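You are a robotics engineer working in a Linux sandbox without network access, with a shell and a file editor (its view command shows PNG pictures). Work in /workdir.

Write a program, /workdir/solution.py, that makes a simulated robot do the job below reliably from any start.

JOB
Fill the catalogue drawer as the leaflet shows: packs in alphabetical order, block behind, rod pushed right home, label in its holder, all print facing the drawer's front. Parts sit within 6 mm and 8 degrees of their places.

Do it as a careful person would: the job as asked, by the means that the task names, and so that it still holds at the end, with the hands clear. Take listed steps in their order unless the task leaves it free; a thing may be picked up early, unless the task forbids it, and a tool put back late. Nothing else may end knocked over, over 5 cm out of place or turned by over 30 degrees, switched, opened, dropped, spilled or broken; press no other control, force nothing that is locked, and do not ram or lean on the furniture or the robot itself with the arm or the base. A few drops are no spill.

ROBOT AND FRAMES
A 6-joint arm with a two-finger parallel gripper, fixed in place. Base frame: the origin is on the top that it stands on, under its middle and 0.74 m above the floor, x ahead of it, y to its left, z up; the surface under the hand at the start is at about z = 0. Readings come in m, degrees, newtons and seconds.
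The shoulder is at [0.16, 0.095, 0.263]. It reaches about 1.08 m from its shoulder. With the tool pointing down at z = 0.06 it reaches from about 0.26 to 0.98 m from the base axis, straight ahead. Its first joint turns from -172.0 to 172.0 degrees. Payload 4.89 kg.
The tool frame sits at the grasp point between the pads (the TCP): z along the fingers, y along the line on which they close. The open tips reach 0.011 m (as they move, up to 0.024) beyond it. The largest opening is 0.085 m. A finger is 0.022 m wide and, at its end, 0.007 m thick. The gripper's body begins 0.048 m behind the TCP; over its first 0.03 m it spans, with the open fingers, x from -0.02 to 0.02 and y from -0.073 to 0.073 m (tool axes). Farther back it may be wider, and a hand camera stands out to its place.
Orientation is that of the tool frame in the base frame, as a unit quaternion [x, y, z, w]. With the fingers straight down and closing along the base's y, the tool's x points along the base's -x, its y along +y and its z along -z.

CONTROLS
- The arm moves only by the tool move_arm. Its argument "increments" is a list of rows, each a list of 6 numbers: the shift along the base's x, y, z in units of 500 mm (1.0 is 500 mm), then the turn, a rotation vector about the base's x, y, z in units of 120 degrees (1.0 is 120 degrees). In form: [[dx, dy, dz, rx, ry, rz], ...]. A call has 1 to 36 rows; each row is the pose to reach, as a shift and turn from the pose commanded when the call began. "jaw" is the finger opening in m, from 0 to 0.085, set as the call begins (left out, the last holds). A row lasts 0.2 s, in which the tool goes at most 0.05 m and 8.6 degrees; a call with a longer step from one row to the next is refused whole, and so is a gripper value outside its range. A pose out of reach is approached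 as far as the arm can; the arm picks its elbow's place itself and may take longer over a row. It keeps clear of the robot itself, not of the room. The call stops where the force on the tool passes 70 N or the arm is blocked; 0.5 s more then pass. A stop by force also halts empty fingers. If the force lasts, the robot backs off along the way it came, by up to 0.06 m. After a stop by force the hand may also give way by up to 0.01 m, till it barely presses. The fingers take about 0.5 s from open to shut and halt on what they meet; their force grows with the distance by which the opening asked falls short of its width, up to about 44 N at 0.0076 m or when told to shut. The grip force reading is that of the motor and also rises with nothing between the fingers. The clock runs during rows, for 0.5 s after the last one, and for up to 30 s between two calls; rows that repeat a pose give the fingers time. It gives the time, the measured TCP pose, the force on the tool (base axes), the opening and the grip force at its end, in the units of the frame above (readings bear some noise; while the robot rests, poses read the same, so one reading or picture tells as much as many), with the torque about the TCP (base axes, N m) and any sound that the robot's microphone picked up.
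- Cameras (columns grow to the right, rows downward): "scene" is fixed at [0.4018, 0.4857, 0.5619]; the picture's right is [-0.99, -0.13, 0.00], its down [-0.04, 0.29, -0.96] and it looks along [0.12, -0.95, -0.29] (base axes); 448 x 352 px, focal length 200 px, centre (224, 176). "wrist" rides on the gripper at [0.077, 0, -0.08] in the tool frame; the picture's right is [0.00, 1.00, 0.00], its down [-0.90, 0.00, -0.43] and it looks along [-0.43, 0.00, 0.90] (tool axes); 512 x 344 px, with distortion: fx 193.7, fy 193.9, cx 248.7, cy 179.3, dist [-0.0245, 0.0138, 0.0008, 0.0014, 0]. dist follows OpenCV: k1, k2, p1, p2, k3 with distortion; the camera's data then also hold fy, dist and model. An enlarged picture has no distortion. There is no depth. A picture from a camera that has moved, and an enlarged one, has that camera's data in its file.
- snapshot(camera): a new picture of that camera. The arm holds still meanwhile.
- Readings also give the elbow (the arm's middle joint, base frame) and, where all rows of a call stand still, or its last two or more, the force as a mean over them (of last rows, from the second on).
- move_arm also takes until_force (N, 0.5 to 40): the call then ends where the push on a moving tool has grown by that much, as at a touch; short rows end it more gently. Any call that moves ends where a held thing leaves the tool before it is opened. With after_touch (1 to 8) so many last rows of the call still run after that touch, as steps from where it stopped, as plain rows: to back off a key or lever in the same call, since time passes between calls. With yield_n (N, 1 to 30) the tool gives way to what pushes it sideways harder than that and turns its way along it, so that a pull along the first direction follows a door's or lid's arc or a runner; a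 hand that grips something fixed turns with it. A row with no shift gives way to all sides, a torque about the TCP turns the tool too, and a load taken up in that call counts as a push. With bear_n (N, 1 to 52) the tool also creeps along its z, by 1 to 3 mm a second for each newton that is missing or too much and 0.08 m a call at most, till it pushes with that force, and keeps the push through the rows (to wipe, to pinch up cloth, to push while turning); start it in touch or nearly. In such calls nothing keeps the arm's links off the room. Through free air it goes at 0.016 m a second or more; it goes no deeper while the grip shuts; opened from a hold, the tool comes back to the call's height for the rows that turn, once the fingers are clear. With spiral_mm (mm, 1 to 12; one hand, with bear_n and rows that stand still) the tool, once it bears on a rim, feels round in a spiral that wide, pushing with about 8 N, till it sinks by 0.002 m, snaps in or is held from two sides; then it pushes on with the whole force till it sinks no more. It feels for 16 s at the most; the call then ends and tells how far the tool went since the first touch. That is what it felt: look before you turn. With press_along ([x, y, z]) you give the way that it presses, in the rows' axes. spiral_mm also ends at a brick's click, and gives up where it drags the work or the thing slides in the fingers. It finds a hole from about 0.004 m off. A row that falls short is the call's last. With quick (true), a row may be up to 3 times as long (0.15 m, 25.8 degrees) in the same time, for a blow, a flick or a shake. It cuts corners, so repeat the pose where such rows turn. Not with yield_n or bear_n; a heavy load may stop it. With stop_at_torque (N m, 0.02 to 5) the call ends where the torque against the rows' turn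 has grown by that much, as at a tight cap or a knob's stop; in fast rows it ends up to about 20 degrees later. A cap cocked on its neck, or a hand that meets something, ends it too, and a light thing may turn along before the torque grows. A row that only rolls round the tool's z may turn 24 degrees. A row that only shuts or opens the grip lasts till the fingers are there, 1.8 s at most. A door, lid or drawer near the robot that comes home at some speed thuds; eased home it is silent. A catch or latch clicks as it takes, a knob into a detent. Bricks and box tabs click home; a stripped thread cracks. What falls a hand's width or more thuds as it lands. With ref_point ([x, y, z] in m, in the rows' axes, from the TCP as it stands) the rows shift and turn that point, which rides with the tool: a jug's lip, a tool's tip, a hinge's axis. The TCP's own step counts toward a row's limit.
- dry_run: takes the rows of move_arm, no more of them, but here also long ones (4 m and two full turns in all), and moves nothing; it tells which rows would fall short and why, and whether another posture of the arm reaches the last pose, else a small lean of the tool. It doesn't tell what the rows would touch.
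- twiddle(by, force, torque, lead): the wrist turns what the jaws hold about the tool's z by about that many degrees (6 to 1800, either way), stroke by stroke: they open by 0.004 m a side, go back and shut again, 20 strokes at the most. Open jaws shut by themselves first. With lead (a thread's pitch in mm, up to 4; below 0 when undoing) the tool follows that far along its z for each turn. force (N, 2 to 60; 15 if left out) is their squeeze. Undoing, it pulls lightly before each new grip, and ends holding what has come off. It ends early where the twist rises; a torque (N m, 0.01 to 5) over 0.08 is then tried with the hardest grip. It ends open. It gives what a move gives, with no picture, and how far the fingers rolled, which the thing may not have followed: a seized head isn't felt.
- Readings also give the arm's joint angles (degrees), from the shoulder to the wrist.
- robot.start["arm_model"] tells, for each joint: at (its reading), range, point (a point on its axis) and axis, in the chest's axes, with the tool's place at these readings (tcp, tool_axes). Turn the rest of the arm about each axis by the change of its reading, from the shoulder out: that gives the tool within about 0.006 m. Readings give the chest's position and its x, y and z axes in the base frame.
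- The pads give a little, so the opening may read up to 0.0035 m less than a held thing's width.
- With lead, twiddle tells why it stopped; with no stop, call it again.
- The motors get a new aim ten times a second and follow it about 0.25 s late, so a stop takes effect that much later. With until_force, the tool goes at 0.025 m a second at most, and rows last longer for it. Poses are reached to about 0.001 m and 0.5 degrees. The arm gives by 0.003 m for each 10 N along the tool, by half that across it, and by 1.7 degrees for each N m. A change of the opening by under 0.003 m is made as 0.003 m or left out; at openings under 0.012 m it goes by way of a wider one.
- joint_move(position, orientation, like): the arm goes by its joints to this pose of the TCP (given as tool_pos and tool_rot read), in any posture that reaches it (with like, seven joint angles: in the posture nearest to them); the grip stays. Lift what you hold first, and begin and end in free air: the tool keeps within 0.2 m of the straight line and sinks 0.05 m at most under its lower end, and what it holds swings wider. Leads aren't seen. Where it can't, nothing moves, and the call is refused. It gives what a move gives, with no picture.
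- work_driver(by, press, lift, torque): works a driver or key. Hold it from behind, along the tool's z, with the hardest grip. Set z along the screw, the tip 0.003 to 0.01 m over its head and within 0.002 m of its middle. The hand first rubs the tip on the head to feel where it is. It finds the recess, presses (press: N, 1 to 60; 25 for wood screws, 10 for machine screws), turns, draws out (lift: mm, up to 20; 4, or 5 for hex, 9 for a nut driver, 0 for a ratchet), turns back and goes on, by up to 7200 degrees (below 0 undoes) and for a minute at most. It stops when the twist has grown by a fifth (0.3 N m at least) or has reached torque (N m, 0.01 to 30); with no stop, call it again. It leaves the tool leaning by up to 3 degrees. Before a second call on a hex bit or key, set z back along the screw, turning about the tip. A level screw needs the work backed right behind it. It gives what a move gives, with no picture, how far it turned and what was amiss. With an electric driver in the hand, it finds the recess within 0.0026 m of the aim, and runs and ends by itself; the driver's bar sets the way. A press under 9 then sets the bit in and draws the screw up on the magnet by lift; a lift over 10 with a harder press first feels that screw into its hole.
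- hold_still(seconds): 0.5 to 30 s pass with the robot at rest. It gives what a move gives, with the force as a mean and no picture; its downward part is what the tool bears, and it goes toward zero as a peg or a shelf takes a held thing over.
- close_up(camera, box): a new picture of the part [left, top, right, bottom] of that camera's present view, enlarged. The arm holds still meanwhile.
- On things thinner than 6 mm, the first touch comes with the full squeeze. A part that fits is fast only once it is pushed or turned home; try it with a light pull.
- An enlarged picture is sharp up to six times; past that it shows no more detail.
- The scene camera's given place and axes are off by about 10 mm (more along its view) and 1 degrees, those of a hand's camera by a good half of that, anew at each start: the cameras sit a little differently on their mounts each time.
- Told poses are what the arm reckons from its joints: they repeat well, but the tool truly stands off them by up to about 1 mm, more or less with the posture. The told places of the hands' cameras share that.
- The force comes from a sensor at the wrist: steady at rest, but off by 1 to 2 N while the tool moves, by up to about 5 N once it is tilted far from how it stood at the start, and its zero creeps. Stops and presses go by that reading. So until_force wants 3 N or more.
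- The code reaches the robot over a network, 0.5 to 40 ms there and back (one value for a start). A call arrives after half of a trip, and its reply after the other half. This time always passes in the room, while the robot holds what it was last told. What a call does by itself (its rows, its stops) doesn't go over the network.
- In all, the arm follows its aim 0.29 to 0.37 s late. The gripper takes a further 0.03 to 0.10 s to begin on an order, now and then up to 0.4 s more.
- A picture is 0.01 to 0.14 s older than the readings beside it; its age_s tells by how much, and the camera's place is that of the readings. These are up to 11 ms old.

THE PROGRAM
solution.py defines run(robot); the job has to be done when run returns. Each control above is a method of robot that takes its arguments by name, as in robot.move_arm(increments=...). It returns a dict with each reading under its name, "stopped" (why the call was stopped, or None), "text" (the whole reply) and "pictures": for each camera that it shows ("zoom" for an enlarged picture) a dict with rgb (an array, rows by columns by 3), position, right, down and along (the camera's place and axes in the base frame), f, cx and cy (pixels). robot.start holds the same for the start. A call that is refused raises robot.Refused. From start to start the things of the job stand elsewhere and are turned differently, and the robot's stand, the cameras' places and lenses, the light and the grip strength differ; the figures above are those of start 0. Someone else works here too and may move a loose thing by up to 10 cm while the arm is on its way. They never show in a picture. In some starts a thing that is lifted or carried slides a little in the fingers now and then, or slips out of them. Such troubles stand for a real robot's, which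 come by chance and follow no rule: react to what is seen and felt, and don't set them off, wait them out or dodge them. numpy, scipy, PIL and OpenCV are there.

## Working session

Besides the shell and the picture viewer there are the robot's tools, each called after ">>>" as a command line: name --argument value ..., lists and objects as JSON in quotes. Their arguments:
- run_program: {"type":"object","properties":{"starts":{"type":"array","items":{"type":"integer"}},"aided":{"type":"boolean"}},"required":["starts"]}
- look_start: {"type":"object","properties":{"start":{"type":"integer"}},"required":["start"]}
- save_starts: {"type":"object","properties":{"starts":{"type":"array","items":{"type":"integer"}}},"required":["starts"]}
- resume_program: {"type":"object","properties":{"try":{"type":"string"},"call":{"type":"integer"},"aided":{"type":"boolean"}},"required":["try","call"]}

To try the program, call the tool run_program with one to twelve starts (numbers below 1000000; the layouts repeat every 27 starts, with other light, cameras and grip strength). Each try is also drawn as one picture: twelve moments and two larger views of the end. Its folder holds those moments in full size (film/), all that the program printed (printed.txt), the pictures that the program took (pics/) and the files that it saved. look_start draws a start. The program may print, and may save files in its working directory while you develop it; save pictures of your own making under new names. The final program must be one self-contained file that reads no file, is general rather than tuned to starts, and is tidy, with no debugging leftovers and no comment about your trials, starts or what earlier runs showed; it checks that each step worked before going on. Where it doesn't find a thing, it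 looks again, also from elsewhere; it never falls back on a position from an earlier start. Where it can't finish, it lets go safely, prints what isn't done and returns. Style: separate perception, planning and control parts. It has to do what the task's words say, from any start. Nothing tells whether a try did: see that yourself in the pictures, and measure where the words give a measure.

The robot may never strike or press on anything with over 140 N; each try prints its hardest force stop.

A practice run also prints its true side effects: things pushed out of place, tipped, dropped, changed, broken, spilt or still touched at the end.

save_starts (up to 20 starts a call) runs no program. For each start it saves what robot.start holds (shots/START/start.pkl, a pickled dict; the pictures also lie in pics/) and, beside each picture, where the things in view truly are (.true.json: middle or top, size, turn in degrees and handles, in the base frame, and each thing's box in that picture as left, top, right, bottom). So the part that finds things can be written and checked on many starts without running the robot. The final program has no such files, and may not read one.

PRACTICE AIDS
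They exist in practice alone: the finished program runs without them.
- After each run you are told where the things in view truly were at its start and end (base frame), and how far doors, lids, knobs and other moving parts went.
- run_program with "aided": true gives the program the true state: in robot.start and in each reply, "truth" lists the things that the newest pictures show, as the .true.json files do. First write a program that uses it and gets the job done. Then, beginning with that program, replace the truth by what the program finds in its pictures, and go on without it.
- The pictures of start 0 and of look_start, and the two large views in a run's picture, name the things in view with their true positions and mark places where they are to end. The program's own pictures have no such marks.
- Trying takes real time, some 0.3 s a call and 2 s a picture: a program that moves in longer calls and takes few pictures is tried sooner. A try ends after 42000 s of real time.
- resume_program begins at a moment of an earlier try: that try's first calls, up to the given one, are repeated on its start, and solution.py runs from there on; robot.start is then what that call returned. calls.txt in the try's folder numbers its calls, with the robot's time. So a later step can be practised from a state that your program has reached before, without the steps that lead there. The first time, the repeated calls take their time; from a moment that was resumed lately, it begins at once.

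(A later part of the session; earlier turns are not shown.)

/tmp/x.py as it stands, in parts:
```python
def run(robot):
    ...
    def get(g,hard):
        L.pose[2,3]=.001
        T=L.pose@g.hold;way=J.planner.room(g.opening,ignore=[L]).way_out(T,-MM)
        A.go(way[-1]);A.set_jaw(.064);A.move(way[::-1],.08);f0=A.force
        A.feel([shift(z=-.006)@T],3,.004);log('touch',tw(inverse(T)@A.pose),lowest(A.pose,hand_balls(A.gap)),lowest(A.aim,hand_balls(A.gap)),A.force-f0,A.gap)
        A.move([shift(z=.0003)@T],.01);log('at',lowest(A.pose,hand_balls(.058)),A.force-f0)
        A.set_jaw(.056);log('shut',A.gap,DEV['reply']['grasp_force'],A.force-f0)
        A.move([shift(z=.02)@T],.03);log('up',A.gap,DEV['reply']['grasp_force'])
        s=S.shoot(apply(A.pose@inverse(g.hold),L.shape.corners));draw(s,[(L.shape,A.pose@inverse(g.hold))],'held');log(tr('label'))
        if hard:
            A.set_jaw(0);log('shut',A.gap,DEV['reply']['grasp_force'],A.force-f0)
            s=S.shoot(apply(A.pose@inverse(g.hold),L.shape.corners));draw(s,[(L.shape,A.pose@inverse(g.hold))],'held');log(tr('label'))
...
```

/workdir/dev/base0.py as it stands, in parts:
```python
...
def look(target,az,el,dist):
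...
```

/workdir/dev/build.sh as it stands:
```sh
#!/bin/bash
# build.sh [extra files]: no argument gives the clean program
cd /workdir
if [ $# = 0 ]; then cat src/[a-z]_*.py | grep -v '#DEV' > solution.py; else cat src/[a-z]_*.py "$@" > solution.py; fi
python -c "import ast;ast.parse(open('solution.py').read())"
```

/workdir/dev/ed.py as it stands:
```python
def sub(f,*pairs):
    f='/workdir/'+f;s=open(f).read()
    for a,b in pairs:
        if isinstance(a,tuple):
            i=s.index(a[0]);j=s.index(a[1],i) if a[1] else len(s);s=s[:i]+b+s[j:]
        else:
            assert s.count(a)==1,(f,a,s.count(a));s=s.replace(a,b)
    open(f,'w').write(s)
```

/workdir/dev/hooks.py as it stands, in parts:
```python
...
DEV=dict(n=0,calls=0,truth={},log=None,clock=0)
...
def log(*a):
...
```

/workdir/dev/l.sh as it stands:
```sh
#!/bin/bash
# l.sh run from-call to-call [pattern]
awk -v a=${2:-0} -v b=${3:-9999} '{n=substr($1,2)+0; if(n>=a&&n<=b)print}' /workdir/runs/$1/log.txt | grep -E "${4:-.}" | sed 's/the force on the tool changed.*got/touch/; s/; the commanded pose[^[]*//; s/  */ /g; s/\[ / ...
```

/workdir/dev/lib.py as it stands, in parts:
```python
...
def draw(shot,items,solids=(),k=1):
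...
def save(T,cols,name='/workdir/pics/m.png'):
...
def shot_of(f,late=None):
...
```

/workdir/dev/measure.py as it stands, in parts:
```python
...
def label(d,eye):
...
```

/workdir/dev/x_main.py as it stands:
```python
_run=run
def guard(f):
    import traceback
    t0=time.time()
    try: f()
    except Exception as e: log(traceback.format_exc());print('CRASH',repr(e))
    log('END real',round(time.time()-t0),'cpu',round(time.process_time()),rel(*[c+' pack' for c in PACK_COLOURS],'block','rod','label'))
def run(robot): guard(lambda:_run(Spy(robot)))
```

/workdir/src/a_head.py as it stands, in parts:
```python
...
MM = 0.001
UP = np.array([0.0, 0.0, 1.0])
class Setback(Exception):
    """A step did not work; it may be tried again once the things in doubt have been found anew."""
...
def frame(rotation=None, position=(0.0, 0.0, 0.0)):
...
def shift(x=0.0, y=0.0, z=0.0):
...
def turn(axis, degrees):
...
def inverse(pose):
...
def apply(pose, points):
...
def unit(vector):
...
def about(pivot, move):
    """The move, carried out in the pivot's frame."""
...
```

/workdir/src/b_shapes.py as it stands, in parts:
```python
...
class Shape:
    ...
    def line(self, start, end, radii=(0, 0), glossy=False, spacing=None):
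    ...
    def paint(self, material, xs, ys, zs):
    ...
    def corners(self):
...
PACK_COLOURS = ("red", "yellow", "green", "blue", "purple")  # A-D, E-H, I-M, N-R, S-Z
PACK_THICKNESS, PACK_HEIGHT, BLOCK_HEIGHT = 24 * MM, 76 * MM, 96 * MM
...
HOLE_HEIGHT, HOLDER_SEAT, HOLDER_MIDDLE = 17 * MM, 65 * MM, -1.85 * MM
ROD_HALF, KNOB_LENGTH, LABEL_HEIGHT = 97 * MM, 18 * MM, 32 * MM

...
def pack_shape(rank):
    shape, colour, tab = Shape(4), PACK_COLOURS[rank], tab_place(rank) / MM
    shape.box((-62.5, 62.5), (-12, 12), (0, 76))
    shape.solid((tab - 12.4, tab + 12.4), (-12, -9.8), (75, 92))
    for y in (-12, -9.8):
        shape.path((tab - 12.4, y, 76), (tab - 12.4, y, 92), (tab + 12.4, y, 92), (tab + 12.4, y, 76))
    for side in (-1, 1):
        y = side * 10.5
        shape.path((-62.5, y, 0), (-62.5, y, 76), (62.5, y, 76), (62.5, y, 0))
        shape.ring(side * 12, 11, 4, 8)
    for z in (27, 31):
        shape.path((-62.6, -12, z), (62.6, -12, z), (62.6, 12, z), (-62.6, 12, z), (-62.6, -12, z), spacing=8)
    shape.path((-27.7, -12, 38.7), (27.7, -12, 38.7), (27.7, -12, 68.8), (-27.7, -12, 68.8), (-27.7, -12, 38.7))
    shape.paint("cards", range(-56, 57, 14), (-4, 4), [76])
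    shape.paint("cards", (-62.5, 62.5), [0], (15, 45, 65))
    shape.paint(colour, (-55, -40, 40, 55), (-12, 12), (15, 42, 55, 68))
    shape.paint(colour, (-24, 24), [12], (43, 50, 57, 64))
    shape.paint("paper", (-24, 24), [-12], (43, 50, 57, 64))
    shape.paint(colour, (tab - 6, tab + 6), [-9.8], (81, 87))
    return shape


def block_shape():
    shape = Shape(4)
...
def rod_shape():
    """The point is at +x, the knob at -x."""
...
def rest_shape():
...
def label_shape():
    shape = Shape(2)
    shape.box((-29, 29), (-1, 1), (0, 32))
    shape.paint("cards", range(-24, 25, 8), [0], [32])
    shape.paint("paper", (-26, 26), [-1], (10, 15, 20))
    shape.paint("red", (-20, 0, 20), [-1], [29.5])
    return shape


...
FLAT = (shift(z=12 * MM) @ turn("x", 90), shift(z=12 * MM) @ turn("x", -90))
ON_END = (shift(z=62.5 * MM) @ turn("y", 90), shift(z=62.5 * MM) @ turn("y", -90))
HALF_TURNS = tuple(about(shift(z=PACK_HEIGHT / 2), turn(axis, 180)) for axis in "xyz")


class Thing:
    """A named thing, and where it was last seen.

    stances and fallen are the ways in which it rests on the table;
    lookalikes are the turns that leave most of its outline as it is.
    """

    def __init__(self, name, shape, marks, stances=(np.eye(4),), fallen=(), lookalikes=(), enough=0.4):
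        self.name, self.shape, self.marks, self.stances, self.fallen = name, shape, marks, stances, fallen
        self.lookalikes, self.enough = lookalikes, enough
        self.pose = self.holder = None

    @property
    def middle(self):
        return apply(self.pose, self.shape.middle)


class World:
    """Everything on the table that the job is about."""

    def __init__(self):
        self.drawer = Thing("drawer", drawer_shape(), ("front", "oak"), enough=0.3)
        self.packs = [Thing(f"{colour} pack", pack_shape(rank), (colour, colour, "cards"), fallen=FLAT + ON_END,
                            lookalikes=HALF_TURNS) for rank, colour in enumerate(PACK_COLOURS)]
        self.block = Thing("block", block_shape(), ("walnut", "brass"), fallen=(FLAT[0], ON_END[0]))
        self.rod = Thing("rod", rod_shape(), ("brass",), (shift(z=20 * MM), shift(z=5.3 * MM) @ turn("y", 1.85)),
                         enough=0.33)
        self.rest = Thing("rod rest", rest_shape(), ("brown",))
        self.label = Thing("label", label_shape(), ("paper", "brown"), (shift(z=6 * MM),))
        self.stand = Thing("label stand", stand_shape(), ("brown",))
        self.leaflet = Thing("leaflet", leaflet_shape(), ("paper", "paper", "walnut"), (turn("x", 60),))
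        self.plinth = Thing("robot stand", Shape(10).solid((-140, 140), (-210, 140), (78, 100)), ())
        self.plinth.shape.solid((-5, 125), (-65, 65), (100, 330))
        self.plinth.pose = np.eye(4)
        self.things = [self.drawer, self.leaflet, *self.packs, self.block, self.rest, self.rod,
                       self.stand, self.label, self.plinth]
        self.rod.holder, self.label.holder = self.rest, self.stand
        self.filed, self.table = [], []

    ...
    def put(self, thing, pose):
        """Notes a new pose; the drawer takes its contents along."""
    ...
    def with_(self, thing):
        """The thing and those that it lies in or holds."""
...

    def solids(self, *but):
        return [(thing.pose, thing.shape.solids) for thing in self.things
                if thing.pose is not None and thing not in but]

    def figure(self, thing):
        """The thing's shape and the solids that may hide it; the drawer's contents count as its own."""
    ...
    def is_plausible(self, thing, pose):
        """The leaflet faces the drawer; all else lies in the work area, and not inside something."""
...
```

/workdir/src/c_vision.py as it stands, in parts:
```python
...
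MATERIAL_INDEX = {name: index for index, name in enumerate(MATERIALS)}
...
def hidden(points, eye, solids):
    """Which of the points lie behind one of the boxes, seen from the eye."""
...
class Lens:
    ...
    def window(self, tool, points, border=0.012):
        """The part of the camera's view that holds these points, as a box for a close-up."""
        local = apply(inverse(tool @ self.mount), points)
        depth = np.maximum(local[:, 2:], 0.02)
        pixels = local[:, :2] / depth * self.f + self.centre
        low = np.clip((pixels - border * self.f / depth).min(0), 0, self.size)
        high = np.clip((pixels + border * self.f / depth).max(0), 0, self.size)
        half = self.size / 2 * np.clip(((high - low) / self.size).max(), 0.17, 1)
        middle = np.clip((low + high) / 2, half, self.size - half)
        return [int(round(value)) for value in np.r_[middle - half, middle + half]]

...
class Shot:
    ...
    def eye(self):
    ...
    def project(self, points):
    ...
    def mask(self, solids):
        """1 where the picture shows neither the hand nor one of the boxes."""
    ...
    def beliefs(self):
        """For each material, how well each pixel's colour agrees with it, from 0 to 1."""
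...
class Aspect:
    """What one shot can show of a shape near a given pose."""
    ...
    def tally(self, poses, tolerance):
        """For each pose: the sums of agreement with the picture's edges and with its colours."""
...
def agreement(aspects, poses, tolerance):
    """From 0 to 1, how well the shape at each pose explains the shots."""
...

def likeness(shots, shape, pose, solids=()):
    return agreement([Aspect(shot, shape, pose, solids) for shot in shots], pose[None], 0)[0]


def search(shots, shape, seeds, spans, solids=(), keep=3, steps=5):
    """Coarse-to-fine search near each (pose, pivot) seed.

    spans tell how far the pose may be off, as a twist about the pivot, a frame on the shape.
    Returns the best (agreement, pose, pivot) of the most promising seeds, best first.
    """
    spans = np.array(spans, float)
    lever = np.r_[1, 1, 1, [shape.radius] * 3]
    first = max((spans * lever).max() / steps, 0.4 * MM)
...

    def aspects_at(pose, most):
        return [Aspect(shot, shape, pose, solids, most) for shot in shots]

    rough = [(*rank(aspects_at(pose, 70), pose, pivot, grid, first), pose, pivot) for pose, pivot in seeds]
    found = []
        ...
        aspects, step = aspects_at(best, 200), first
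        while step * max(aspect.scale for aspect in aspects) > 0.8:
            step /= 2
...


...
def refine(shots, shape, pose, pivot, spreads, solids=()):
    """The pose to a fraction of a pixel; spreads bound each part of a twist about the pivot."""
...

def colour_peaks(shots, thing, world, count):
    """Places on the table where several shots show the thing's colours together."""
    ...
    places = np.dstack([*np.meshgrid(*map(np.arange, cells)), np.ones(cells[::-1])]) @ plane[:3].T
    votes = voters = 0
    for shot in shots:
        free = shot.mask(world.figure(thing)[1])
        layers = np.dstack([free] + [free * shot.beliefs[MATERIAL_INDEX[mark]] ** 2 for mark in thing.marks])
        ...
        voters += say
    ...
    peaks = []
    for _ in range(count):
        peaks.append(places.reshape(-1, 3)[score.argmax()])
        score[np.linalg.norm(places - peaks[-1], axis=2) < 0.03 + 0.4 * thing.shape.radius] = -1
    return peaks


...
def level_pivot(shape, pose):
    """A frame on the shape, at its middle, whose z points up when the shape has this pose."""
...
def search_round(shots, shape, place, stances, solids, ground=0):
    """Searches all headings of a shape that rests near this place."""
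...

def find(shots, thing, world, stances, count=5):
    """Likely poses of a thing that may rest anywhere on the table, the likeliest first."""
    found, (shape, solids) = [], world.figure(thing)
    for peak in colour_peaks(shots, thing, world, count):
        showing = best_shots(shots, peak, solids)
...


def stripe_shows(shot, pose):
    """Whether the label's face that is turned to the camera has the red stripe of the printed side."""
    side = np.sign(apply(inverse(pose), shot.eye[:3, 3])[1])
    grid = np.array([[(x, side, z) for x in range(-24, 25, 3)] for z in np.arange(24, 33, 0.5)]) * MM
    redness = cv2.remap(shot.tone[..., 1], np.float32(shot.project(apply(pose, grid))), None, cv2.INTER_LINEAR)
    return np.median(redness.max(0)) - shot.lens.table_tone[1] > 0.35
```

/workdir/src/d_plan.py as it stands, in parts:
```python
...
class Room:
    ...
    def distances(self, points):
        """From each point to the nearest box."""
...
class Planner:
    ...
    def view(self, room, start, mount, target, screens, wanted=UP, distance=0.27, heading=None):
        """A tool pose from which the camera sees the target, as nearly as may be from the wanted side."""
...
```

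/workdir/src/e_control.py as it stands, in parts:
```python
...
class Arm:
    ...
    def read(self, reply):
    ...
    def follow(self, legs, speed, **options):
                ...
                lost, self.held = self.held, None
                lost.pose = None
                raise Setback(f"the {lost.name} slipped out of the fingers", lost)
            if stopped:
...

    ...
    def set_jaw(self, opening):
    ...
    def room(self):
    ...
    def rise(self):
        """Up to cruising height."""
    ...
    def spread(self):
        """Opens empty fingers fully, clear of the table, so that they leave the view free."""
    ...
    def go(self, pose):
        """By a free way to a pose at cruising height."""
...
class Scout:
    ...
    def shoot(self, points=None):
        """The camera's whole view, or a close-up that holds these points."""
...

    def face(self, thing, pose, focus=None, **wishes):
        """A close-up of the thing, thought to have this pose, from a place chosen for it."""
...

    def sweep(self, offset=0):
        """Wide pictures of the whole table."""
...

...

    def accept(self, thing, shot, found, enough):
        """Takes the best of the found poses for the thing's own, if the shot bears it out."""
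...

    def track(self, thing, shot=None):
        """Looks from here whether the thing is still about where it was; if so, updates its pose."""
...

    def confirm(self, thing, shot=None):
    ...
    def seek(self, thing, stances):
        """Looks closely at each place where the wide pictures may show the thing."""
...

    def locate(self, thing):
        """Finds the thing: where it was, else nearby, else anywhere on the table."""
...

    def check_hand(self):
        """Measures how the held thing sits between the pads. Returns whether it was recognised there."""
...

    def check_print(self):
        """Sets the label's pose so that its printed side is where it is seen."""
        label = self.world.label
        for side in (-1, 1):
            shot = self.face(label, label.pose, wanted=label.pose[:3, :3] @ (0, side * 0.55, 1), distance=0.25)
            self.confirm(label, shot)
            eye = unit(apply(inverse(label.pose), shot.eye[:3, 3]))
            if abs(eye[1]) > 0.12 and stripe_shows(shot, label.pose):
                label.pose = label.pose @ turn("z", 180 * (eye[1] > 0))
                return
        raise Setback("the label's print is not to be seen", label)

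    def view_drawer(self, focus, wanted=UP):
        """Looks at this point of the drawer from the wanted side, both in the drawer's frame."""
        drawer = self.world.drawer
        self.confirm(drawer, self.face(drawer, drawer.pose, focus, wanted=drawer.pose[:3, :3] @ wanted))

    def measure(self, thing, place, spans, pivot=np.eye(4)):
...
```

View /workdir/runs/032_start9/film.png

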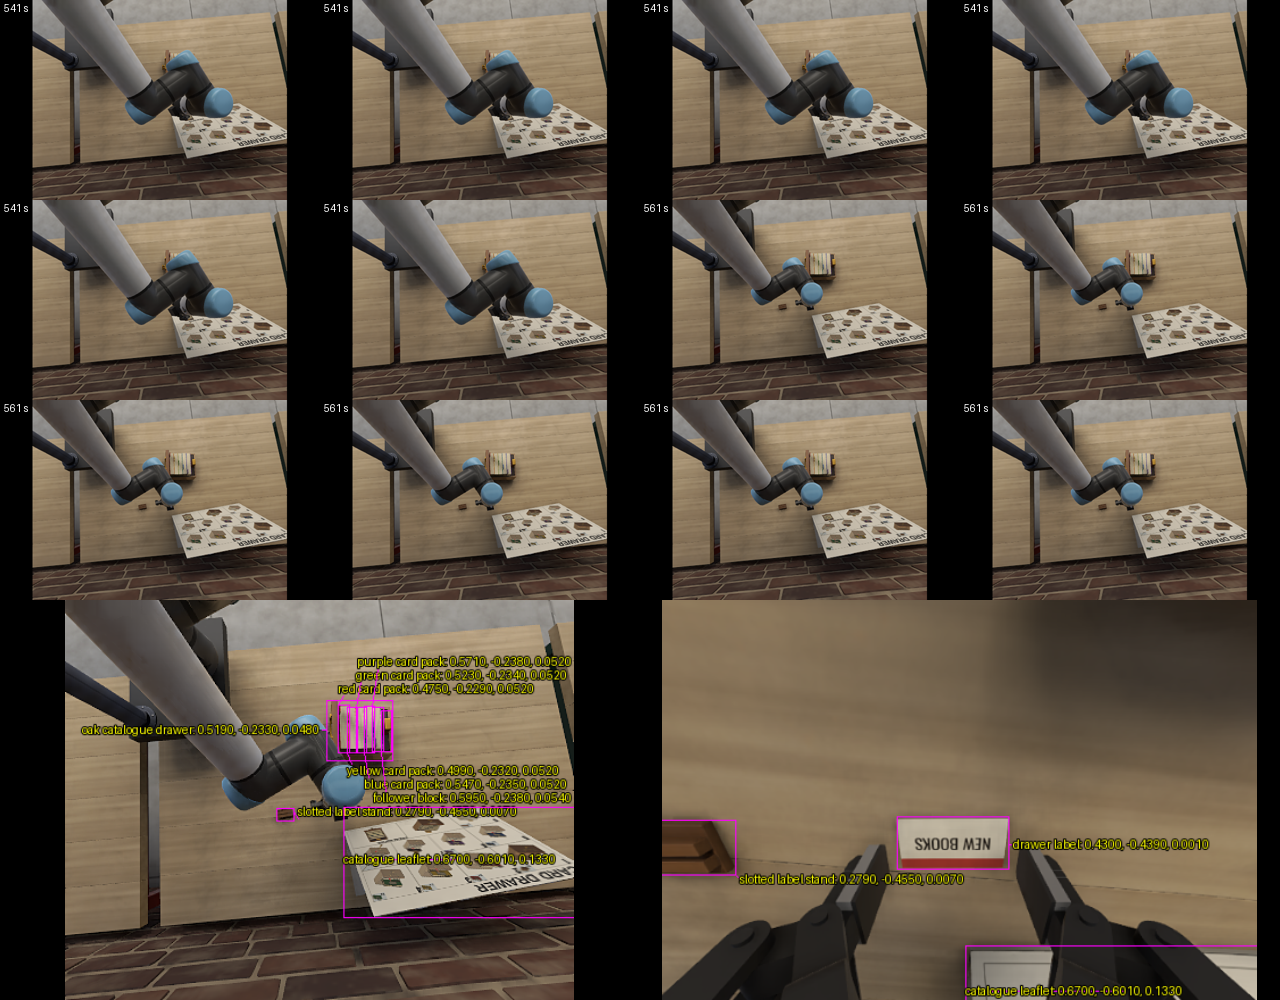

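```bash
cd /workdir && python - <<'EOF'
s=open('/tmp/x.py').read()
s=s.replace("        A.set_jaw(.056);log('shut',A.gap,DEV['reply']['grasp_force'],A.force-f0)\n","        for _ in range(2): A.set_jaw(.056);log('shut',A.gap,DEV['reply']['grasp_force'],A.force-f0)\n")
open('/tmp/x.py','w').write(s)
EOF
dev/build.sh dev/hooks.py dev/x_main.py dev/x_resume.py /tmp/x.py
```

```text
(no output)
```

>>> resume_program --try "028_start9" --call 257 --aided true

```text
start 9: the program ran to its end; ended at 585 s after 20 calls; force stops 0; side effects: none; picture: runs/033_start9/film.png
truly, at the start (base frame, m): oak catalogue drawer middle [0.516, -0.233, 0.048], turned -94.0 degrees; red card pack middle [0.392, -0.372, 0.046], turned -167.0 degrees; yellow card pack middle [0.892, -0.16, 0.046], turned -167.0 degrees; green card pack middle [0.815, -0.431, 0.046], turned 157.0 degrees; blue card pack middle [0.745, -0.172, 0.046], turned 37.0 degrees; purple card pack middle [0.91, -0.27, 0.046], turned 156.0 degrees; follower block middle [0.704, -0.32, 0.048], turned 153.0 degrees; brass card rod middle [0.26, -0.29, 0.02], turned -71.0 degrees; drawer label middle [0.279, -0.455, 0.022], turned -175.0 degrees; rod rest middle [0.259, -0.29, 0.012], turned -161.0 degrees; slotted label stand middle [0.279, -0.455, 0.007], turned -175.0 degrees
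truly, at the end (base frame, m): oak catalogue drawer middle [0.519, -0.233, 0.048], turned -94.0 degrees; red card pack middle [0.475, -0.229, 0.052], turned -94.0 degrees; yellow card pack middle [0.499, -0.232, 0.052], turned -94.0 degrees; green card pack middle [0.523, -0.234, 0.052], turned -94.0 degrees; blue card pack middle [0.547, -0.235, 0.052], turned -94.0 degrees; purple card pack middle [0.571, -0.238, 0.052], turned -94.0 degrees; follower block middle [0.595, -0.238, 0.054], turned 86.0 degrees; brass card rod middle [0.516, -0.233, 0.016], turned -94.0 degrees; drawer label middle [0.431, -0.438, 0.001], turned -142.0 degrees; slotted label stand middle [0.279, -0.455, 0.007], turned -175.0 degrees; rod rest middle [0.259, -0.29, 0.012], turned -161.0 degrees; catalogue leaflet middle [0.67, -0.601, 0.133], turned -175.0 degrees
CRASH Setback('the label is not where it was')
```

```bash
cd /workdir && dev/l.sh 033_start9; python dev/mont.py pics/m.png 3 0 0.4 runs/033_start9/v*held*.jpg
```

```text
[2 545] accept label [0.36] [430.36 -439.54 0.32] -174.2 [0. -1. -0.] T[430. -439. 1.] y-174.0 t90
[6 558] STOP row 26: touch [0.0, 0.1, 0.9] [0.4305, -0.4397, 0.0176] 0.0645
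[6 558] touch [-0.17 0.13 1.77 -0.09 0.08 0.08] -0.00027736601798942356 -0.000187888744106985 [0.1 0.5 0.5] 0.0645
[7 559] at 0.0001574235549569765 [0.4 0.6 -0.7]
[8 561] STOP row 3: the held thing left the tool[0.6, 0.1, 0.0] [0.4305, -0.4399, 0.0199] 0.0575
[8 561] shut 0.0575 3.2 [0.7 0.5 -0.4]
[9 562] shut 0.0575 3.3 [0.2 0.3 -0.8]
[10 564] up 0.0575 3.2
[11 564] T[431. -439. 21.] y-174.0 t90
[13 570] SOUND heard: thud
[20 584] REJECT label [0.06] [442.32 -446.22 1. ] -0.0 [0. -1. -0.] T[431. -438. 1.] y-142.0 t90
[20 584] SETBACK the label is not where it was
[20 584] Traceback (most recent call last):
 File "solution.py", line 2074, in guard
 try: f()
 ~^^
 File "solution.py", line 2111, in f
 S.confirm(L,S.face(L,L.pose,distance=.2))
 ~~~~~~~~~^^^^^^^^^^^^^^^^^^^^^^^^^^^^^^^^
 File "solution.py", line 1563, in confirm
 raise Setback(f"the {thing.name} is not where it was", thing)
<run_path>.Setback: the label is not where it was
[20 584] END real 29 cpu 1 R[-0.9 33.5 52. ] y0.0 t0 R[0.4 57.7 52. ] y0.0 t0 R[210.6 4.2 1. ] y-48.0 t90
```

```bash
cd /workdir && sed -i "s/for _ in range(2): A.set_jaw(.056)/for _ in range(2): A.set_jaw(0)/" /tmp/x.py && dev/build.sh dev/hooks.py dev/x_main.py dev/x_resume.py /tmp/x.py
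```

```text
(no output)
```

>>> resume_program --try "028_start9" --call 257 --aided true

```text
start 9: the program ran to its end; ended at 584 s after 20 calls; force stops 0; side effects: none; picture: runs/034_start9/film.png
truly, at the start (base frame, m): oak catalogue drawer middle [0.516, -0.233, 0.048], turned -94.0 degrees; red card pack middle [0.392, -0.372, 0.046], turned -167.0 degrees; yellow card pack middle [0.892, -0.16, 0.046], turned -167.0 degrees; green card pack middle [0.815, -0.431, 0.046], turned 157.0 degrees; blue card pack middle [0.745, -0.172, 0.046], turned 37.0 degrees; purple card pack middle [0.91, -0.27, 0.046], turned 156.0 degrees; follower block middle [0.704, -0.32, 0.048], turned 153.0 degrees; brass card rod middle [0.26, -0.29, 0.02], turned -71.0 degrees; drawer label middle [0.279, -0.455, 0.022], turned -175.0 degrees; rod rest middle [0.259, -0.29, 0.012], turned -161.0 degrees; slotted label stand middle [0.279, -0.455, 0.007], turned -175.0 degrees
truly, at the end (base frame, m): oak catalogue drawer middle [0.519, -0.233, 0.048], turned -94.0 degrees; red card pack middle [0.475, -0.229, 0.052], turned -94.0 degrees; yellow card pack middle [0.499, -0.232, 0.052], turned -94.0 degrees; green card pack middle [0.523, -0.234, 0.052], turned -94.0 degrees; blue card pack middle [0.547, -0.235, 0.052], turned -94.0 degrees; purple card pack middle [0.571, -0.238, 0.052], turned -94.0 degrees; follower block middle [0.595, -0.238, 0.054], turned 86.0 degrees; brass card rod middle [0.516, -0.233, 0.016], turned -94.0 degrees; drawer label middle [0.43, -0.44, 0.001], turned -4.0 degrees; slotted label stand middle [0.279, -0.455, 0.007], turned -175.0 degrees; rod rest middle [0.259, -0.29, 0.012], turned -161.0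 degrees; catalogue leaflet middle [0.67, -0.601, 0.133], turned -175.0 degrees
CRASH TypeError("'NoneType' object is not subscriptable")
```

```bash
cd /workdir && dev/l.sh 034_start9; python dev/mont.py pics/m.png 3 0 0.4 runs/034_start9/v*held*.jpg
```

```text
[2 545] accept label [0.36] [430.36 -439.54 0.32] -174.2 [0. -1. -0.] T[430. -439. 1.] y-174.0 t90
[6 558] STOP row 26: touch [-0.6, 0.2, 1.1] [0.4304, -0.4397, 0.0175] 0.0645
[6 558] touch [-0.16 0.03 1.87 -0.08 -0.09 0.08] -0.0003734083386405032 -0.00032930288552112524 [-0.4 0.3 0.6] 0.0645
[7 559] at 0.0004609619824905639 [-0.3 0.6 -0.2]
[8 560] shut 0.0575 35.4 [0. 0.3 -0.5]
[9 562] shut 0.0575 35.2 [-0.4 0.4 -0.2]
[10 564] up 0.0575 35.1
[11 564] T[430. -439. 21.] y-174.0 t90
[20 584] accept label [0.42] [430.06 -440.41 1.43] -4.0 [-0. -1. -0.] T[430. -440. 1.] y-4.0 t90
[20 584] Traceback (most recent call last):
 File "solution.py", line 2074, in guard
 try: f()
 ~^^
 File "solution.py", line 2112, in f
 get(grip(90,45,.027),1)
 ~~~^^^^^^^^^^^^^^^^^^^^
 File "solution.py", line 2094, in get
 A.go(way[-1]);A.set_jaw(.064);A.move(way[::-1],.08);f0=A.force
 ~~~^^^^
TypeError: 'NoneType' object is not subscriptable
[20 584] END real 40 cpu 1 R[-0.9 33.5 52. ] y0.0 t0 R[0.4 57.7 52. ] y0.0 t0 R[212.7 3.4 1. ] y90.0 t90
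```

```bash
cd /workdir && python - <<'EOF'
exec(open('dev/ed.py').read())
sub('src/b_shapes.py',
("ROD_HALF, KNOB_LENGTH, LABEL_HEIGHT = 97 * MM, 18 * MM, 32 * MM","ROD_HALF, KNOB_LENGTH, LABEL_WIDTH, LABEL_HEIGHT = 97 * MM, 18 * MM, 58 * MM, 32 * MM"),
('''    shape.paint("paper", (-26, 26), [-1], (10, 15, 20))
    shape.paint("red", (-20, 0, 20), [-1], [29.5])
''','''    shape.paint("paper", (-26, 26), (-1, 1), (10, 15, 20))
    shape.paint("paper", (-20, 0, 20), [1], (2.5, 29.5))
    shape.paint("red", (-20, 0, 20), [-1], [29.5])
'''),
(('HALF_TURNS = tuple','class Thing'),'''FACE_UP, FACE_DOWN = shift(z=MM) @ turn("x", -90), shift(z=MM) @ turn("x", 90)
ALL_SLANTS = tuple(turn("x", lean) @ turn("z", spin) for lean in range(0, 181, 18) for spin in
                   np.linspace(0, 360, max(1, 4 * round(5 * np.sin(np.radians(lean)))), endpoint=False))


def half_turns(height):
    return tuple(about(shift(z=height / 2), turn(axis, 180)) for axis in "xyz")


'''),
(('    stances and fallen are','        self.pose = self.holder'),'''    stances and fallen are the ways in which it rests on the table, slants those in which it may
    lie against something; lookalikes are the turns that leave most of its outline as it is.
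    """

    def __init__(self, name, shape, marks, stances=(np.eye(4),), fallen=(), slants=(), lookalikes=(), enough=0.4):
        self.name, self.shape, self.marks, self.stances, self.fallen = name, shape, marks, stances, fallen
        self.slants, self.lookalikes, self.enough = slants, lookalikes, enough
'''),
(('        self.packs = [Thing','        self.stand = Thing'),'''        self.packs = [Thing(f"{colour} pack", pack_shape(rank), (colour, colour, "cards"), fallen=FLAT + ON_END,
                            slants=ALL_SLANTS, lookalikes=half_turns(PACK_HEIGHT))
                      for rank, colour in enumerate(PACK_COLOURS)]
        self.block = Thing("block", block_shape(), ("walnut", "brass"), fallen=(FLAT[0], ON_END[0]), slants=ALL_SLANTS)
        self.rod = Thing("rod", rod_shape(), ("brass",), (shift(z=20 * MM), shift(z=5.3 * MM) @ turn("y", 1.85)),
                         slants=[turn("y", pitch) for pitch in range(-48, 49, 6)], enough=0.33)
        self.rest = Thing("rod rest", rest_shape(), ("brown",))
        self.label = Thing("label", label_shape(), ("paper",), (shift(z=6 * MM), FACE_UP), (FACE_DOWN,),
                           ALL_SLANTS, half_turns(LABEL_HEIGHT))
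'''))
EOF
python - <<'EOF'
exec(open('/workdir/dev/lib.py').read())
s,W=shot_of('/workdir/runs/034_start9/s020.pkl')
P=shift(.43006,-.44041)@turn('z',-4)@shift(y=-.016)@FACE_UP
for p in [(-26,-1,10),(26,-1,15),(0,-1,29.5),(0,-1,3)]:
    u=s.project(apply(P,np.array(p)*MM)).astype(int);print(s.tone[u[1],u[0]]-s.lens.table_tone,{m:round(float(s.beliefs[i,u[1],u[0]]),2) for m,i in MATERIAL_INDEX.items() if s.beliefs[i,u[1],u[0]]>.1})
print([round(likeness([s],W.label.shape,P@h),2) for h in (np.eye(4),*W.label.lookalikes)])
EOF
```

```text
[ 0.35 -0.09  0.13] {'grey': 0.12, 'cards': 0.23, 'paper': 1.0}
[ 0.35 -0.09  0.12] {'cards': 0.35, 'paper': 1.0}
[-0.47  0.79  0.09] {'red': 1.0}
[ 0.35 -0.08  0.13] {'grey': 0.1, 'cards': 0.31, 'paper': 1.0}
[np.float64(0.36), np.float64(0.36), np.float64(0.33), np.float64(0.32)]
```

```bash
cd /workdir && python - <<'EOF'
exec(open('/workdir/dev/lib.py').read())
T=[]
for f in ('028_start9/s016','028_start9/s018','034_start9/s020'):
    s,W=shot_of(f'/workdir/runs/{f}.pkl');L=W.label
    for sc,P,pv in search_round([s],L.shape,np.array([.435,-.445,0]),L.stances+L.fallen,[])[:1]:
        P=refine([s],L.shape,P,pv,[0.003, 0.003, 0.0001, 0.0005, 0.0005, 0.03])
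        print(round(sc,2),apply(P,L.shape.middle)*1000,P[2,:3],np.array([likeness([s],L.shape,P@h) for h in (np.eye(4),*L.lookalikes)]))
        im=draw(s,[(L.shape,P)]);im[s.distances.min(0)==0]=(0,0,255);T.append(im)
save(T,3)
EOF
```

```text
0.37 [ 430.68 -439.13    1.49] [-0.  1.  0.] [0.38 0.37 0.34 0.35]
0.55 [ 430.43 -439.13    1.14] [-0.  1.  0.] [0.5  0.42 0.38 0.46]
0.44 [ 430.06 -440.41    1.43] [-0.  1.  0.] [0.44 0.42 0.38 0.4 ]
```

View /workdir/pics/m.png

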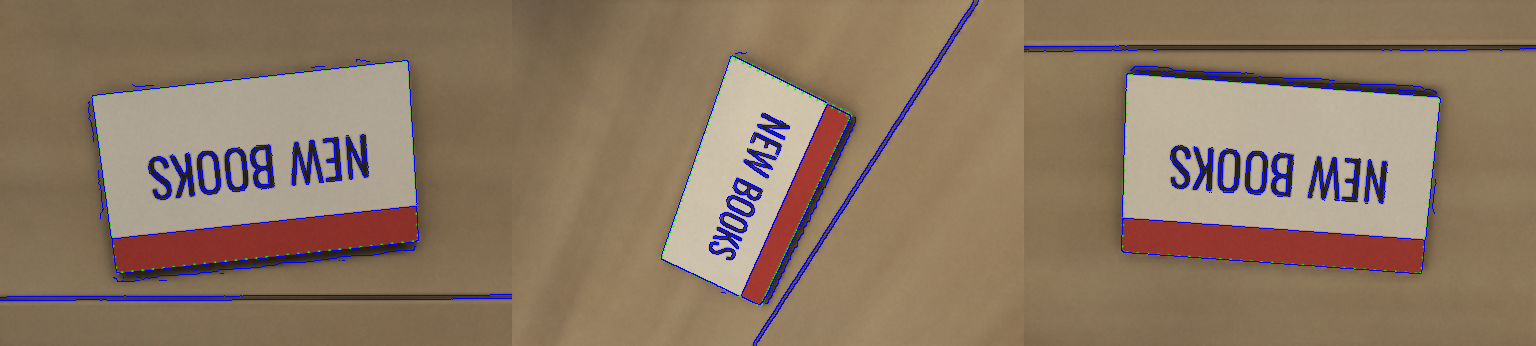

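```bash
cd /workdir && python - <<'EOF'
exec(open('dev/ed.py').read())
sub('src/b_shapes.py',
(('    shape.paint("cards", range(-24, 25, 8), [0], [32])','    return shape\n\n\ndef stand_shape'),'''    shape.line((-29, -1, 26), (29, -1, 26))
    shape.paint("cards", (-20, 0, 20), [0], [32])
    shape.paint("paper", (-26, 26), (-1, 1), (10, 15, 20))
    shape.paint("paper", range(-24, 25, 12), (-1, 1), (3.5, 23))
    shape.paint("paper", range(-24, 25, 8), [1], [29])
    shape.paint("red", range(-24, 25, 8), [-1], [29])
'''))
EOF
python - <<'EOF'
exec(open('/workdir/dev/lib.py').read())
for f in ('028_start9/s016','028_start9/s018','034_start9/s020','028_start9/s002','028_start9/s004'):
    s,W=shot_of(f'/workdir/runs/{f}.pkl');L=W.label
    c=[t for t in s.d['truth'] if t['name']=='drawer label'][0]['centre']
    so=W.solids(L)
    for sc,P,pv in search_round([s],L.shape,np.array(c)+.005,L.stances+L.fallen,so)[:3]:
        P=refine([s],L.shape,P,pv,[0.003, 0.003, 0.0001, 0.0005, 0.0005, 0.03],so)
        a=Aspect(s,L.shape,P,so);e,c_=a.tally(P[None],0)
        print(round(sc,2),apply(P,L.shape.middle)*1000,P[2,:3],np.array([likeness([s],L.shape,P@h,so) for h in (np.eye(4),*L.lookalikes)]),e/a.weights.sum(),len(a.points),c_/len(a.spots))
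EOF
```

```text
0.41 [ 430.67 -439.11    1.45] [-0. -1. -0.] [0.41 0.46 0.27 0.4 ] [0.47] 123 [0.88]
0.39 [ 430.68 -439.13    1.49] [-0.  1.  0.] [0.43 0.39 0.39 0.25] [0.58] 94 [0.72]
0.37 [ 430.67 -439.11    1.45] [ 0. -1. -0.] [0.41 0.44 0.26 0.39] [0.47] 123 [0.88]
0.55 [ 430.45 -439.11    1.17] [-0. -1. -0.] [0.53 0.52 0.32 0.44] [0.6] 167 [0.88]
0.54 [ 430.45 -439.13    1.15] [-0.  1.  0.] [0.52 0.52 0.44 0.32] [0.64] 138 [0.78]
0.51 [ 430.45 -439.13    1.15] [-0.  1.  0.] [0.52 0.52 0.45 0.32] [0.65] 138 [0.78]
0.52 [ 430.05 -440.43    1.38] [-0. -1.  0.] [0.49 0.48 0.27 0.43] [0.56] 123 [0.88]
0.48 [ 430.06 -440.41    1.43] [-0.  1.  0.] [0.49 0.49 0.45 0.28] [0.66] 94 [0.72]
0.41 [ 429.51 -446.62    0.89] [ 0. -1.  0.] [0.43 0.42 0.27 0.4 ] [0.61] 152 [0.63]
0.7 [ 278.81 -455.37   22.14] [ 0. -0.  1.] [0.66 0.48 0.46 0.48] [0.72] 126 [0.95]
0.47 [ 278.81 -455.45   22.13] [-0.  0.  1.] [0.47 0.45 0.48 0.62] [0.69] 97 [0.64]
0.3 [ 278.81 -455.37   22.14] [ 0. -0.  1.] [0.66 0.48 0.46 0.48] [0.72] 126 [0.95]
0.47 [ 279.09 -455.32   22.02] [-0. -0.  1.] [0.46 0.44 0.41 0.32] [0.83] 172 [0.42]
0.39 [ 271.83 -456.02   22.02] [0. 0. 1.] [0.29 0.33 0.34 0.36] [0.62] 172 [0.31]
0.17 [ 276.64 -454.7    22.  ] [ 0. -0.  1.] [0.14 0.12 0.15 0.13] [0.28] 142 [0.36]
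```

```bash
cd /workdir && python - <<'EOF'
exec(open('dev/ed.py').read())
sub('src/c_vision.py',
(".max(), 0.17, 1)",".max(), 0.25, 1)"),
(('def colour_peaks','    votes = voters = 0'),'''def colour_peaks(shots, thing, world, height, screens, count):
    """(Score, place) at this height where several shots show the thing's colours together, beside the screens."""
    cell, corner, cells = 0.01, np.array([-0.3, -1.15]), (150, 230)
    plane = np.array([[cell, 0, corner[0]], [0, cell, corner[1]], [0, 0, height], [0, 0, 1]])
    places = np.dstack([*np.meshgrid(*map(np.arange, cells)), np.ones(cells[::-1])]) @ plane[:3].T
'''),
("shot.mask(world.figure(thing)[1])","shot.mask(screens)"),
('''        peaks.append(places.reshape(-1, 3)[score.argmax()])
        score[np.linalg.norm(places - peaks[-1], axis=2)''','''        peaks.append((score.max(), places.reshape(-1, 3)[score.argmax()]))
        score[np.linalg.norm(places - peaks[-1][1], axis=2)'''),
("    for peak in colour_peaks(shots, thing, world, count):","    for _, peak in colour_peaks(shots, thing, world, apply(stances[0], shape.middle)[2], solids, count):"),
('''def find(shots''','''def search_askew(shots, shape, place, slants, solids):
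    """The best pose of a shape whose middle is near this place, at any of these slants and any heading."""
    seeds, way = [], 0.012 + 0.35 * shape.radius
    for slant, heading in itertools.product(slants, range(0, 360, 30)):
        pose = turn("z", heading) @ slant @ frame(position=-shape.middle)
        pose = shift(*place[:2], max(place[2], way / 2 - apply(pose, shape.points)[:, 2].min())) @ pose
        seeds.append((pose, level_pivot(shape, pose)))
    found = search(shots, shape, seeds, [way, way, way / 2, 0, 0, 0.26], solids, keep=30, steps=3, finest=way / 8)
    return fit_freely(shots, shape, [pose for _, pose, _ in found], solids)


def fit_freely(shots, shape, poses, solids):
    """(Likeness, pose) of the best fits near these poses when the shape may lean and rise."""
    rolls = bool(shape.corners[-1, 2] > 0.01)
    spans = np.array([0.008, 0.008, 0.008, 0.16 * rolls, 0.16, 0.16])
    seeds = [(pose, frame(position=shape.middle)) for pose in poses]
    found = search(shots, shape, seeds, spans, solids, keep=8, steps=2)
    poses = [refine(shots, shape, pose, pivot, spans / 4 + 1e-5, solids) for _, pose, pivot in found[:4]]
    return [(likeness(shots, shape, pose, solids), pose) for pose in poses]


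def find(shots'''),
("solids=(), keep=3, steps=5):","solids=(), keep=3, steps=5, finest=0):"),
("        while step * max(aspect.scale for aspect in aspects) > 0.8:","        while step > max(finest, 0.8 / max(aspect.scale for aspect in aspects)):"),
(('def stripe_shows',None),'''def stripe_shows(shot, pose):
    """Whether the label shows the red stripe of its printed side where this pose has it."""
    if unit(apply(inverse(pose), shot.eye[:3, 3]))[1] > -0.12:
        return False
    grid = np.array([[(x, -1, z) for x in range(-24, 25, 3)] for z in np.arange(24, 33, 0.5)]) * MM
    redness = cv2.remap(shot.tone[..., 1], np.float32(shot.project(apply(pose, grid))), None, cv2.INTER_LINEAR)
    return np.median(redness.max(0)) - shot.lens.table_tone[1] > 0.35
'''))
EOF
grep -n "ground" src/*.py
```

```text
src/b_shapes.py:318:    def ground(self, place):
src/c_vision.py:394:def search_round(shots, shape, place, stances, solids, ground=0):
src/c_vision.py:398:        pose = shift(*place[:2], ground) @ turn("z", heading) @ shift(*-apply(stance, shape.middle)[:2]) @ stance
src/e_control.py:237:            ground = 0 if thing is world.drawer else world.ground(place)
src/e_control.py:238:            if self.accept(thing, shot, search_round([shot], shape, place, stances, solids, ground), thing.enough):
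```

```bash
cd /workdir && python - <<'EOF'
exec(open('dev/ed.py').read())
sub('src/b_shapes.py',
("        self.pose = self.holder = None\n","        self.pose = self.holder = self.lost_at = None\n"),
('''        return apply(self.pose, self.shape.middle)

''','''        return apply(self.pose, self.shape.middle)

    def lose(self):
        """Forgets the pose, all but the place on the table."""
        if self.pose is not None:
            self.lost_at, self.pose = self.middle * (1, 1, 0), None

'''),
('''    def solids(self, *but):''','''    def loose_near(self, place):
        return [thing for thing in self.things[2:-1] if thing.pose is not None and thing not in self.filed
                and np.linalg.norm(thing.middle - place) < thing.shape.radius + 0.11]

    def solids(self, *but):'''))
sub('src/c_vision.py',
(('def likeness(','def search('),'''def likeness(shots, shape, pose, solids=(), tolerance=0):
    return agreement([Aspect(shot, shape, pose, solids) for shot in shots], pose[None], tolerance)[0]


'''),
('"""The best pose of a shape whose middle','"""The best poses of a shape whose middle'),
('"""(Likeness, pose) of the best fits near','"""The best fits near'),
('''    poses = [refine(shots, shape, pose, pivot, spans / 4 + 1e-5, solids) for _, pose, pivot in found[:4]]
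    return [(likeness(shots, shape, pose, solids), pose) for pose in poses]
''','''    return [refine(shots, shape, pose, pivot, spans / 4 + 1e-5, solids) for _, pose, pivot in found[:4]]
'''))
sub('src/e_control.py',
("                lost.pose = None\n","                lost.lose()\n"),
(('    def face(self','    def sweep('),'''    def look(self, thing, target, **wishes):
        """Brings the camera to a place from which it sees this point of the thing."""
        self.arm.spread()
        target = np.maximum(target, (-np.inf, -np.inf, 0.025))
        screens = [solid for solid in self.world.solids(self.arm.held, *self.world.with_(thing))
                   if not hidden(target[None], target + MM * UP, [solid])[0]]
        self.arm.go(self.planner.view(self.arm.room(), self.arm.aim, self.lens.mount, target, screens, **wishes))

    def face(self, thing, pose, focus=None, **wishes):
        """A close-up of the thing, thought to have this pose, from a place chosen for it."""
        self.look(thing, apply(pose, thing.shape.middle if focus is None else focus), **wishes)
        return self.shoot(apply(pose, thing.shape.corners))

    def surround(self, thing, place):
        """Close-ups from three sides of a place where the thing may lie."""
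        shots = []
        for heading in (60, 180, 300):
            self.look(thing, place, wanted=(turn("z", heading) @ turn("y", 28))[:3, 2])
            shots.append(self.shoot(place + (thing.shape.radius + 0.02) * np.vstack([np.eye(3), -np.eye(3)])))
        return shots

'''),
(('    def accept(self','    def track('),'''    def adopt(self, thing, shots, poses, enough, tolerance=0):
        """Takes the best of these poses for the thing's own, if the shots bear it out."""
        shape, solids = self.world.figure(thing)
        fits = [(likeness(shots, shape, pose @ half, solids, tolerance), pose @ half) for pose in poses
                for half in (np.eye(4), *thing.lookalikes) if self.world.is_plausible(thing, pose @ half)]
        score, pose = max(fits, key=lambda fit: fit[0], default=(0, None))
        DEV['fits'] = fits  #DEV
        if score > enough:
            self.world.put(thing, pose)
        return score > enough

    def accept(self, thing, shot, found, enough):
        """The same for what a search of one shot has found."""
        shape, solids = self.world.figure(thing)
        poses = [refine([shot], shape, pose, pivot, [0.003, 0.003, 0.0001, 0.0005, 0.0005, 0.03], solids)
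                 for _, pose, pivot in found[:3]]
        return self.adopt(thing, [shot], poses, enough)

'''),
(('    def locate(self','    def check_hand('),'''    def study(self, thing, place):
        """Sees from three sides whether the thing rests as it was thought to, or else lies askew near this place."""
        shots, (shape, solids), thought = self.surround(thing, place), self.world.figure(thing), thing.pose
        if thought is not None and self.adopt(thing, shots, fit_freely(shots, shape, [thought], solids), thing.enough, MM):
            if np.abs(np.ptp([apply(pose, shape.corners)[:, 2] for pose in (thought, thing.pose)], axis=0)).max() < 2.5 * MM:
                thing.pose = thought
            return True
        thing.lose()
        peaks = [colour_peaks(shots, thing, self.world, height, (), 1)[0] for height in np.arange(0, 0.125, 0.01)]
        place = max(peaks, key=lambda peak: peak[0])[1]
        log('askew at', place * 1000)  #DEV
        return self.adopt(thing, shots, search_askew(shots, shape, place, thing.slants, solids), thing.enough, MM)

    def hunt(self, thing):
        """Looks for a thing that is gone: nearby, then all over the table. Returns whether it was found."""
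        world = self.world
        if thing.lost_at is not None:
            self.look(thing, thing.lost_at, distance=0.35)
        self.wide = [self.shoot()]
        for offset in (None, 13, 0):
            if offset is not None:
                self.sweep(offset)
            if self.seek(thing, thing.stances + thing.fallen) and (not thing.slants or self.study(thing, thing.middle)):
                return True
            alike = [other for other in world.things if not {thing.marks[0]} & set(other.marks)]
            if thing.slants and any(self.study(thing, place) for _, place in
                                    colour_peaks(self.wide, thing, world, 0.03, world.solids(*alike), 2)):
                return True
        return False

    def locate(self, thing):
        """Finds the thing anew, and those that it may have struck as it fell."""
        if thing.pose is not None and self.track(thing, self.face(thing, thing.pose)):
            if not thing.slants or self.study(thing, thing.middle):
                return
        struck = []
        if thing is not self.world.drawer:
            thing.lose()
        for other in self.world.loose_near(thing.lost_at) if thing.lost_at is not None else ():
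            if not self.track(other, self.face(other, other.pose)):
                other.lose()
                struck.append(other)
        found = self.hunt(thing)
        for other in struck:
            self.hunt(other)
        if not found:
            raise Setback(f"the {thing.name} is not to be found", thing)

'''),
(('    def check_print(','    def view_drawer('),'''    def check_print(self):
        """Sets the label's pose so that its printed side is where it is seen, or else underneath."""
        label = self.world.label
        across = label.pose[:3, 1] * (1, 1, 0)
        for side in (-1, 1):
            shot = self.face(label, label.pose, wanted=UP + side * 0.55 * across, distance=0.25)
            self.confirm(label, shot)
            poses = [label.pose @ half for half in (np.eye(4), *half_turns(LABEL_HEIGHT))]
            for pose in poses:
                if stripe_shows(shot, pose):
                    label.pose = pose
                    return
        label.pose = max(poses, key=lambda pose: pose[2, 1])
        if label.pose[2, 1] < 0.2:
            raise Setback("the label's print is not to be seen", label)

'''))
EOF
```

```text
(no output)
```

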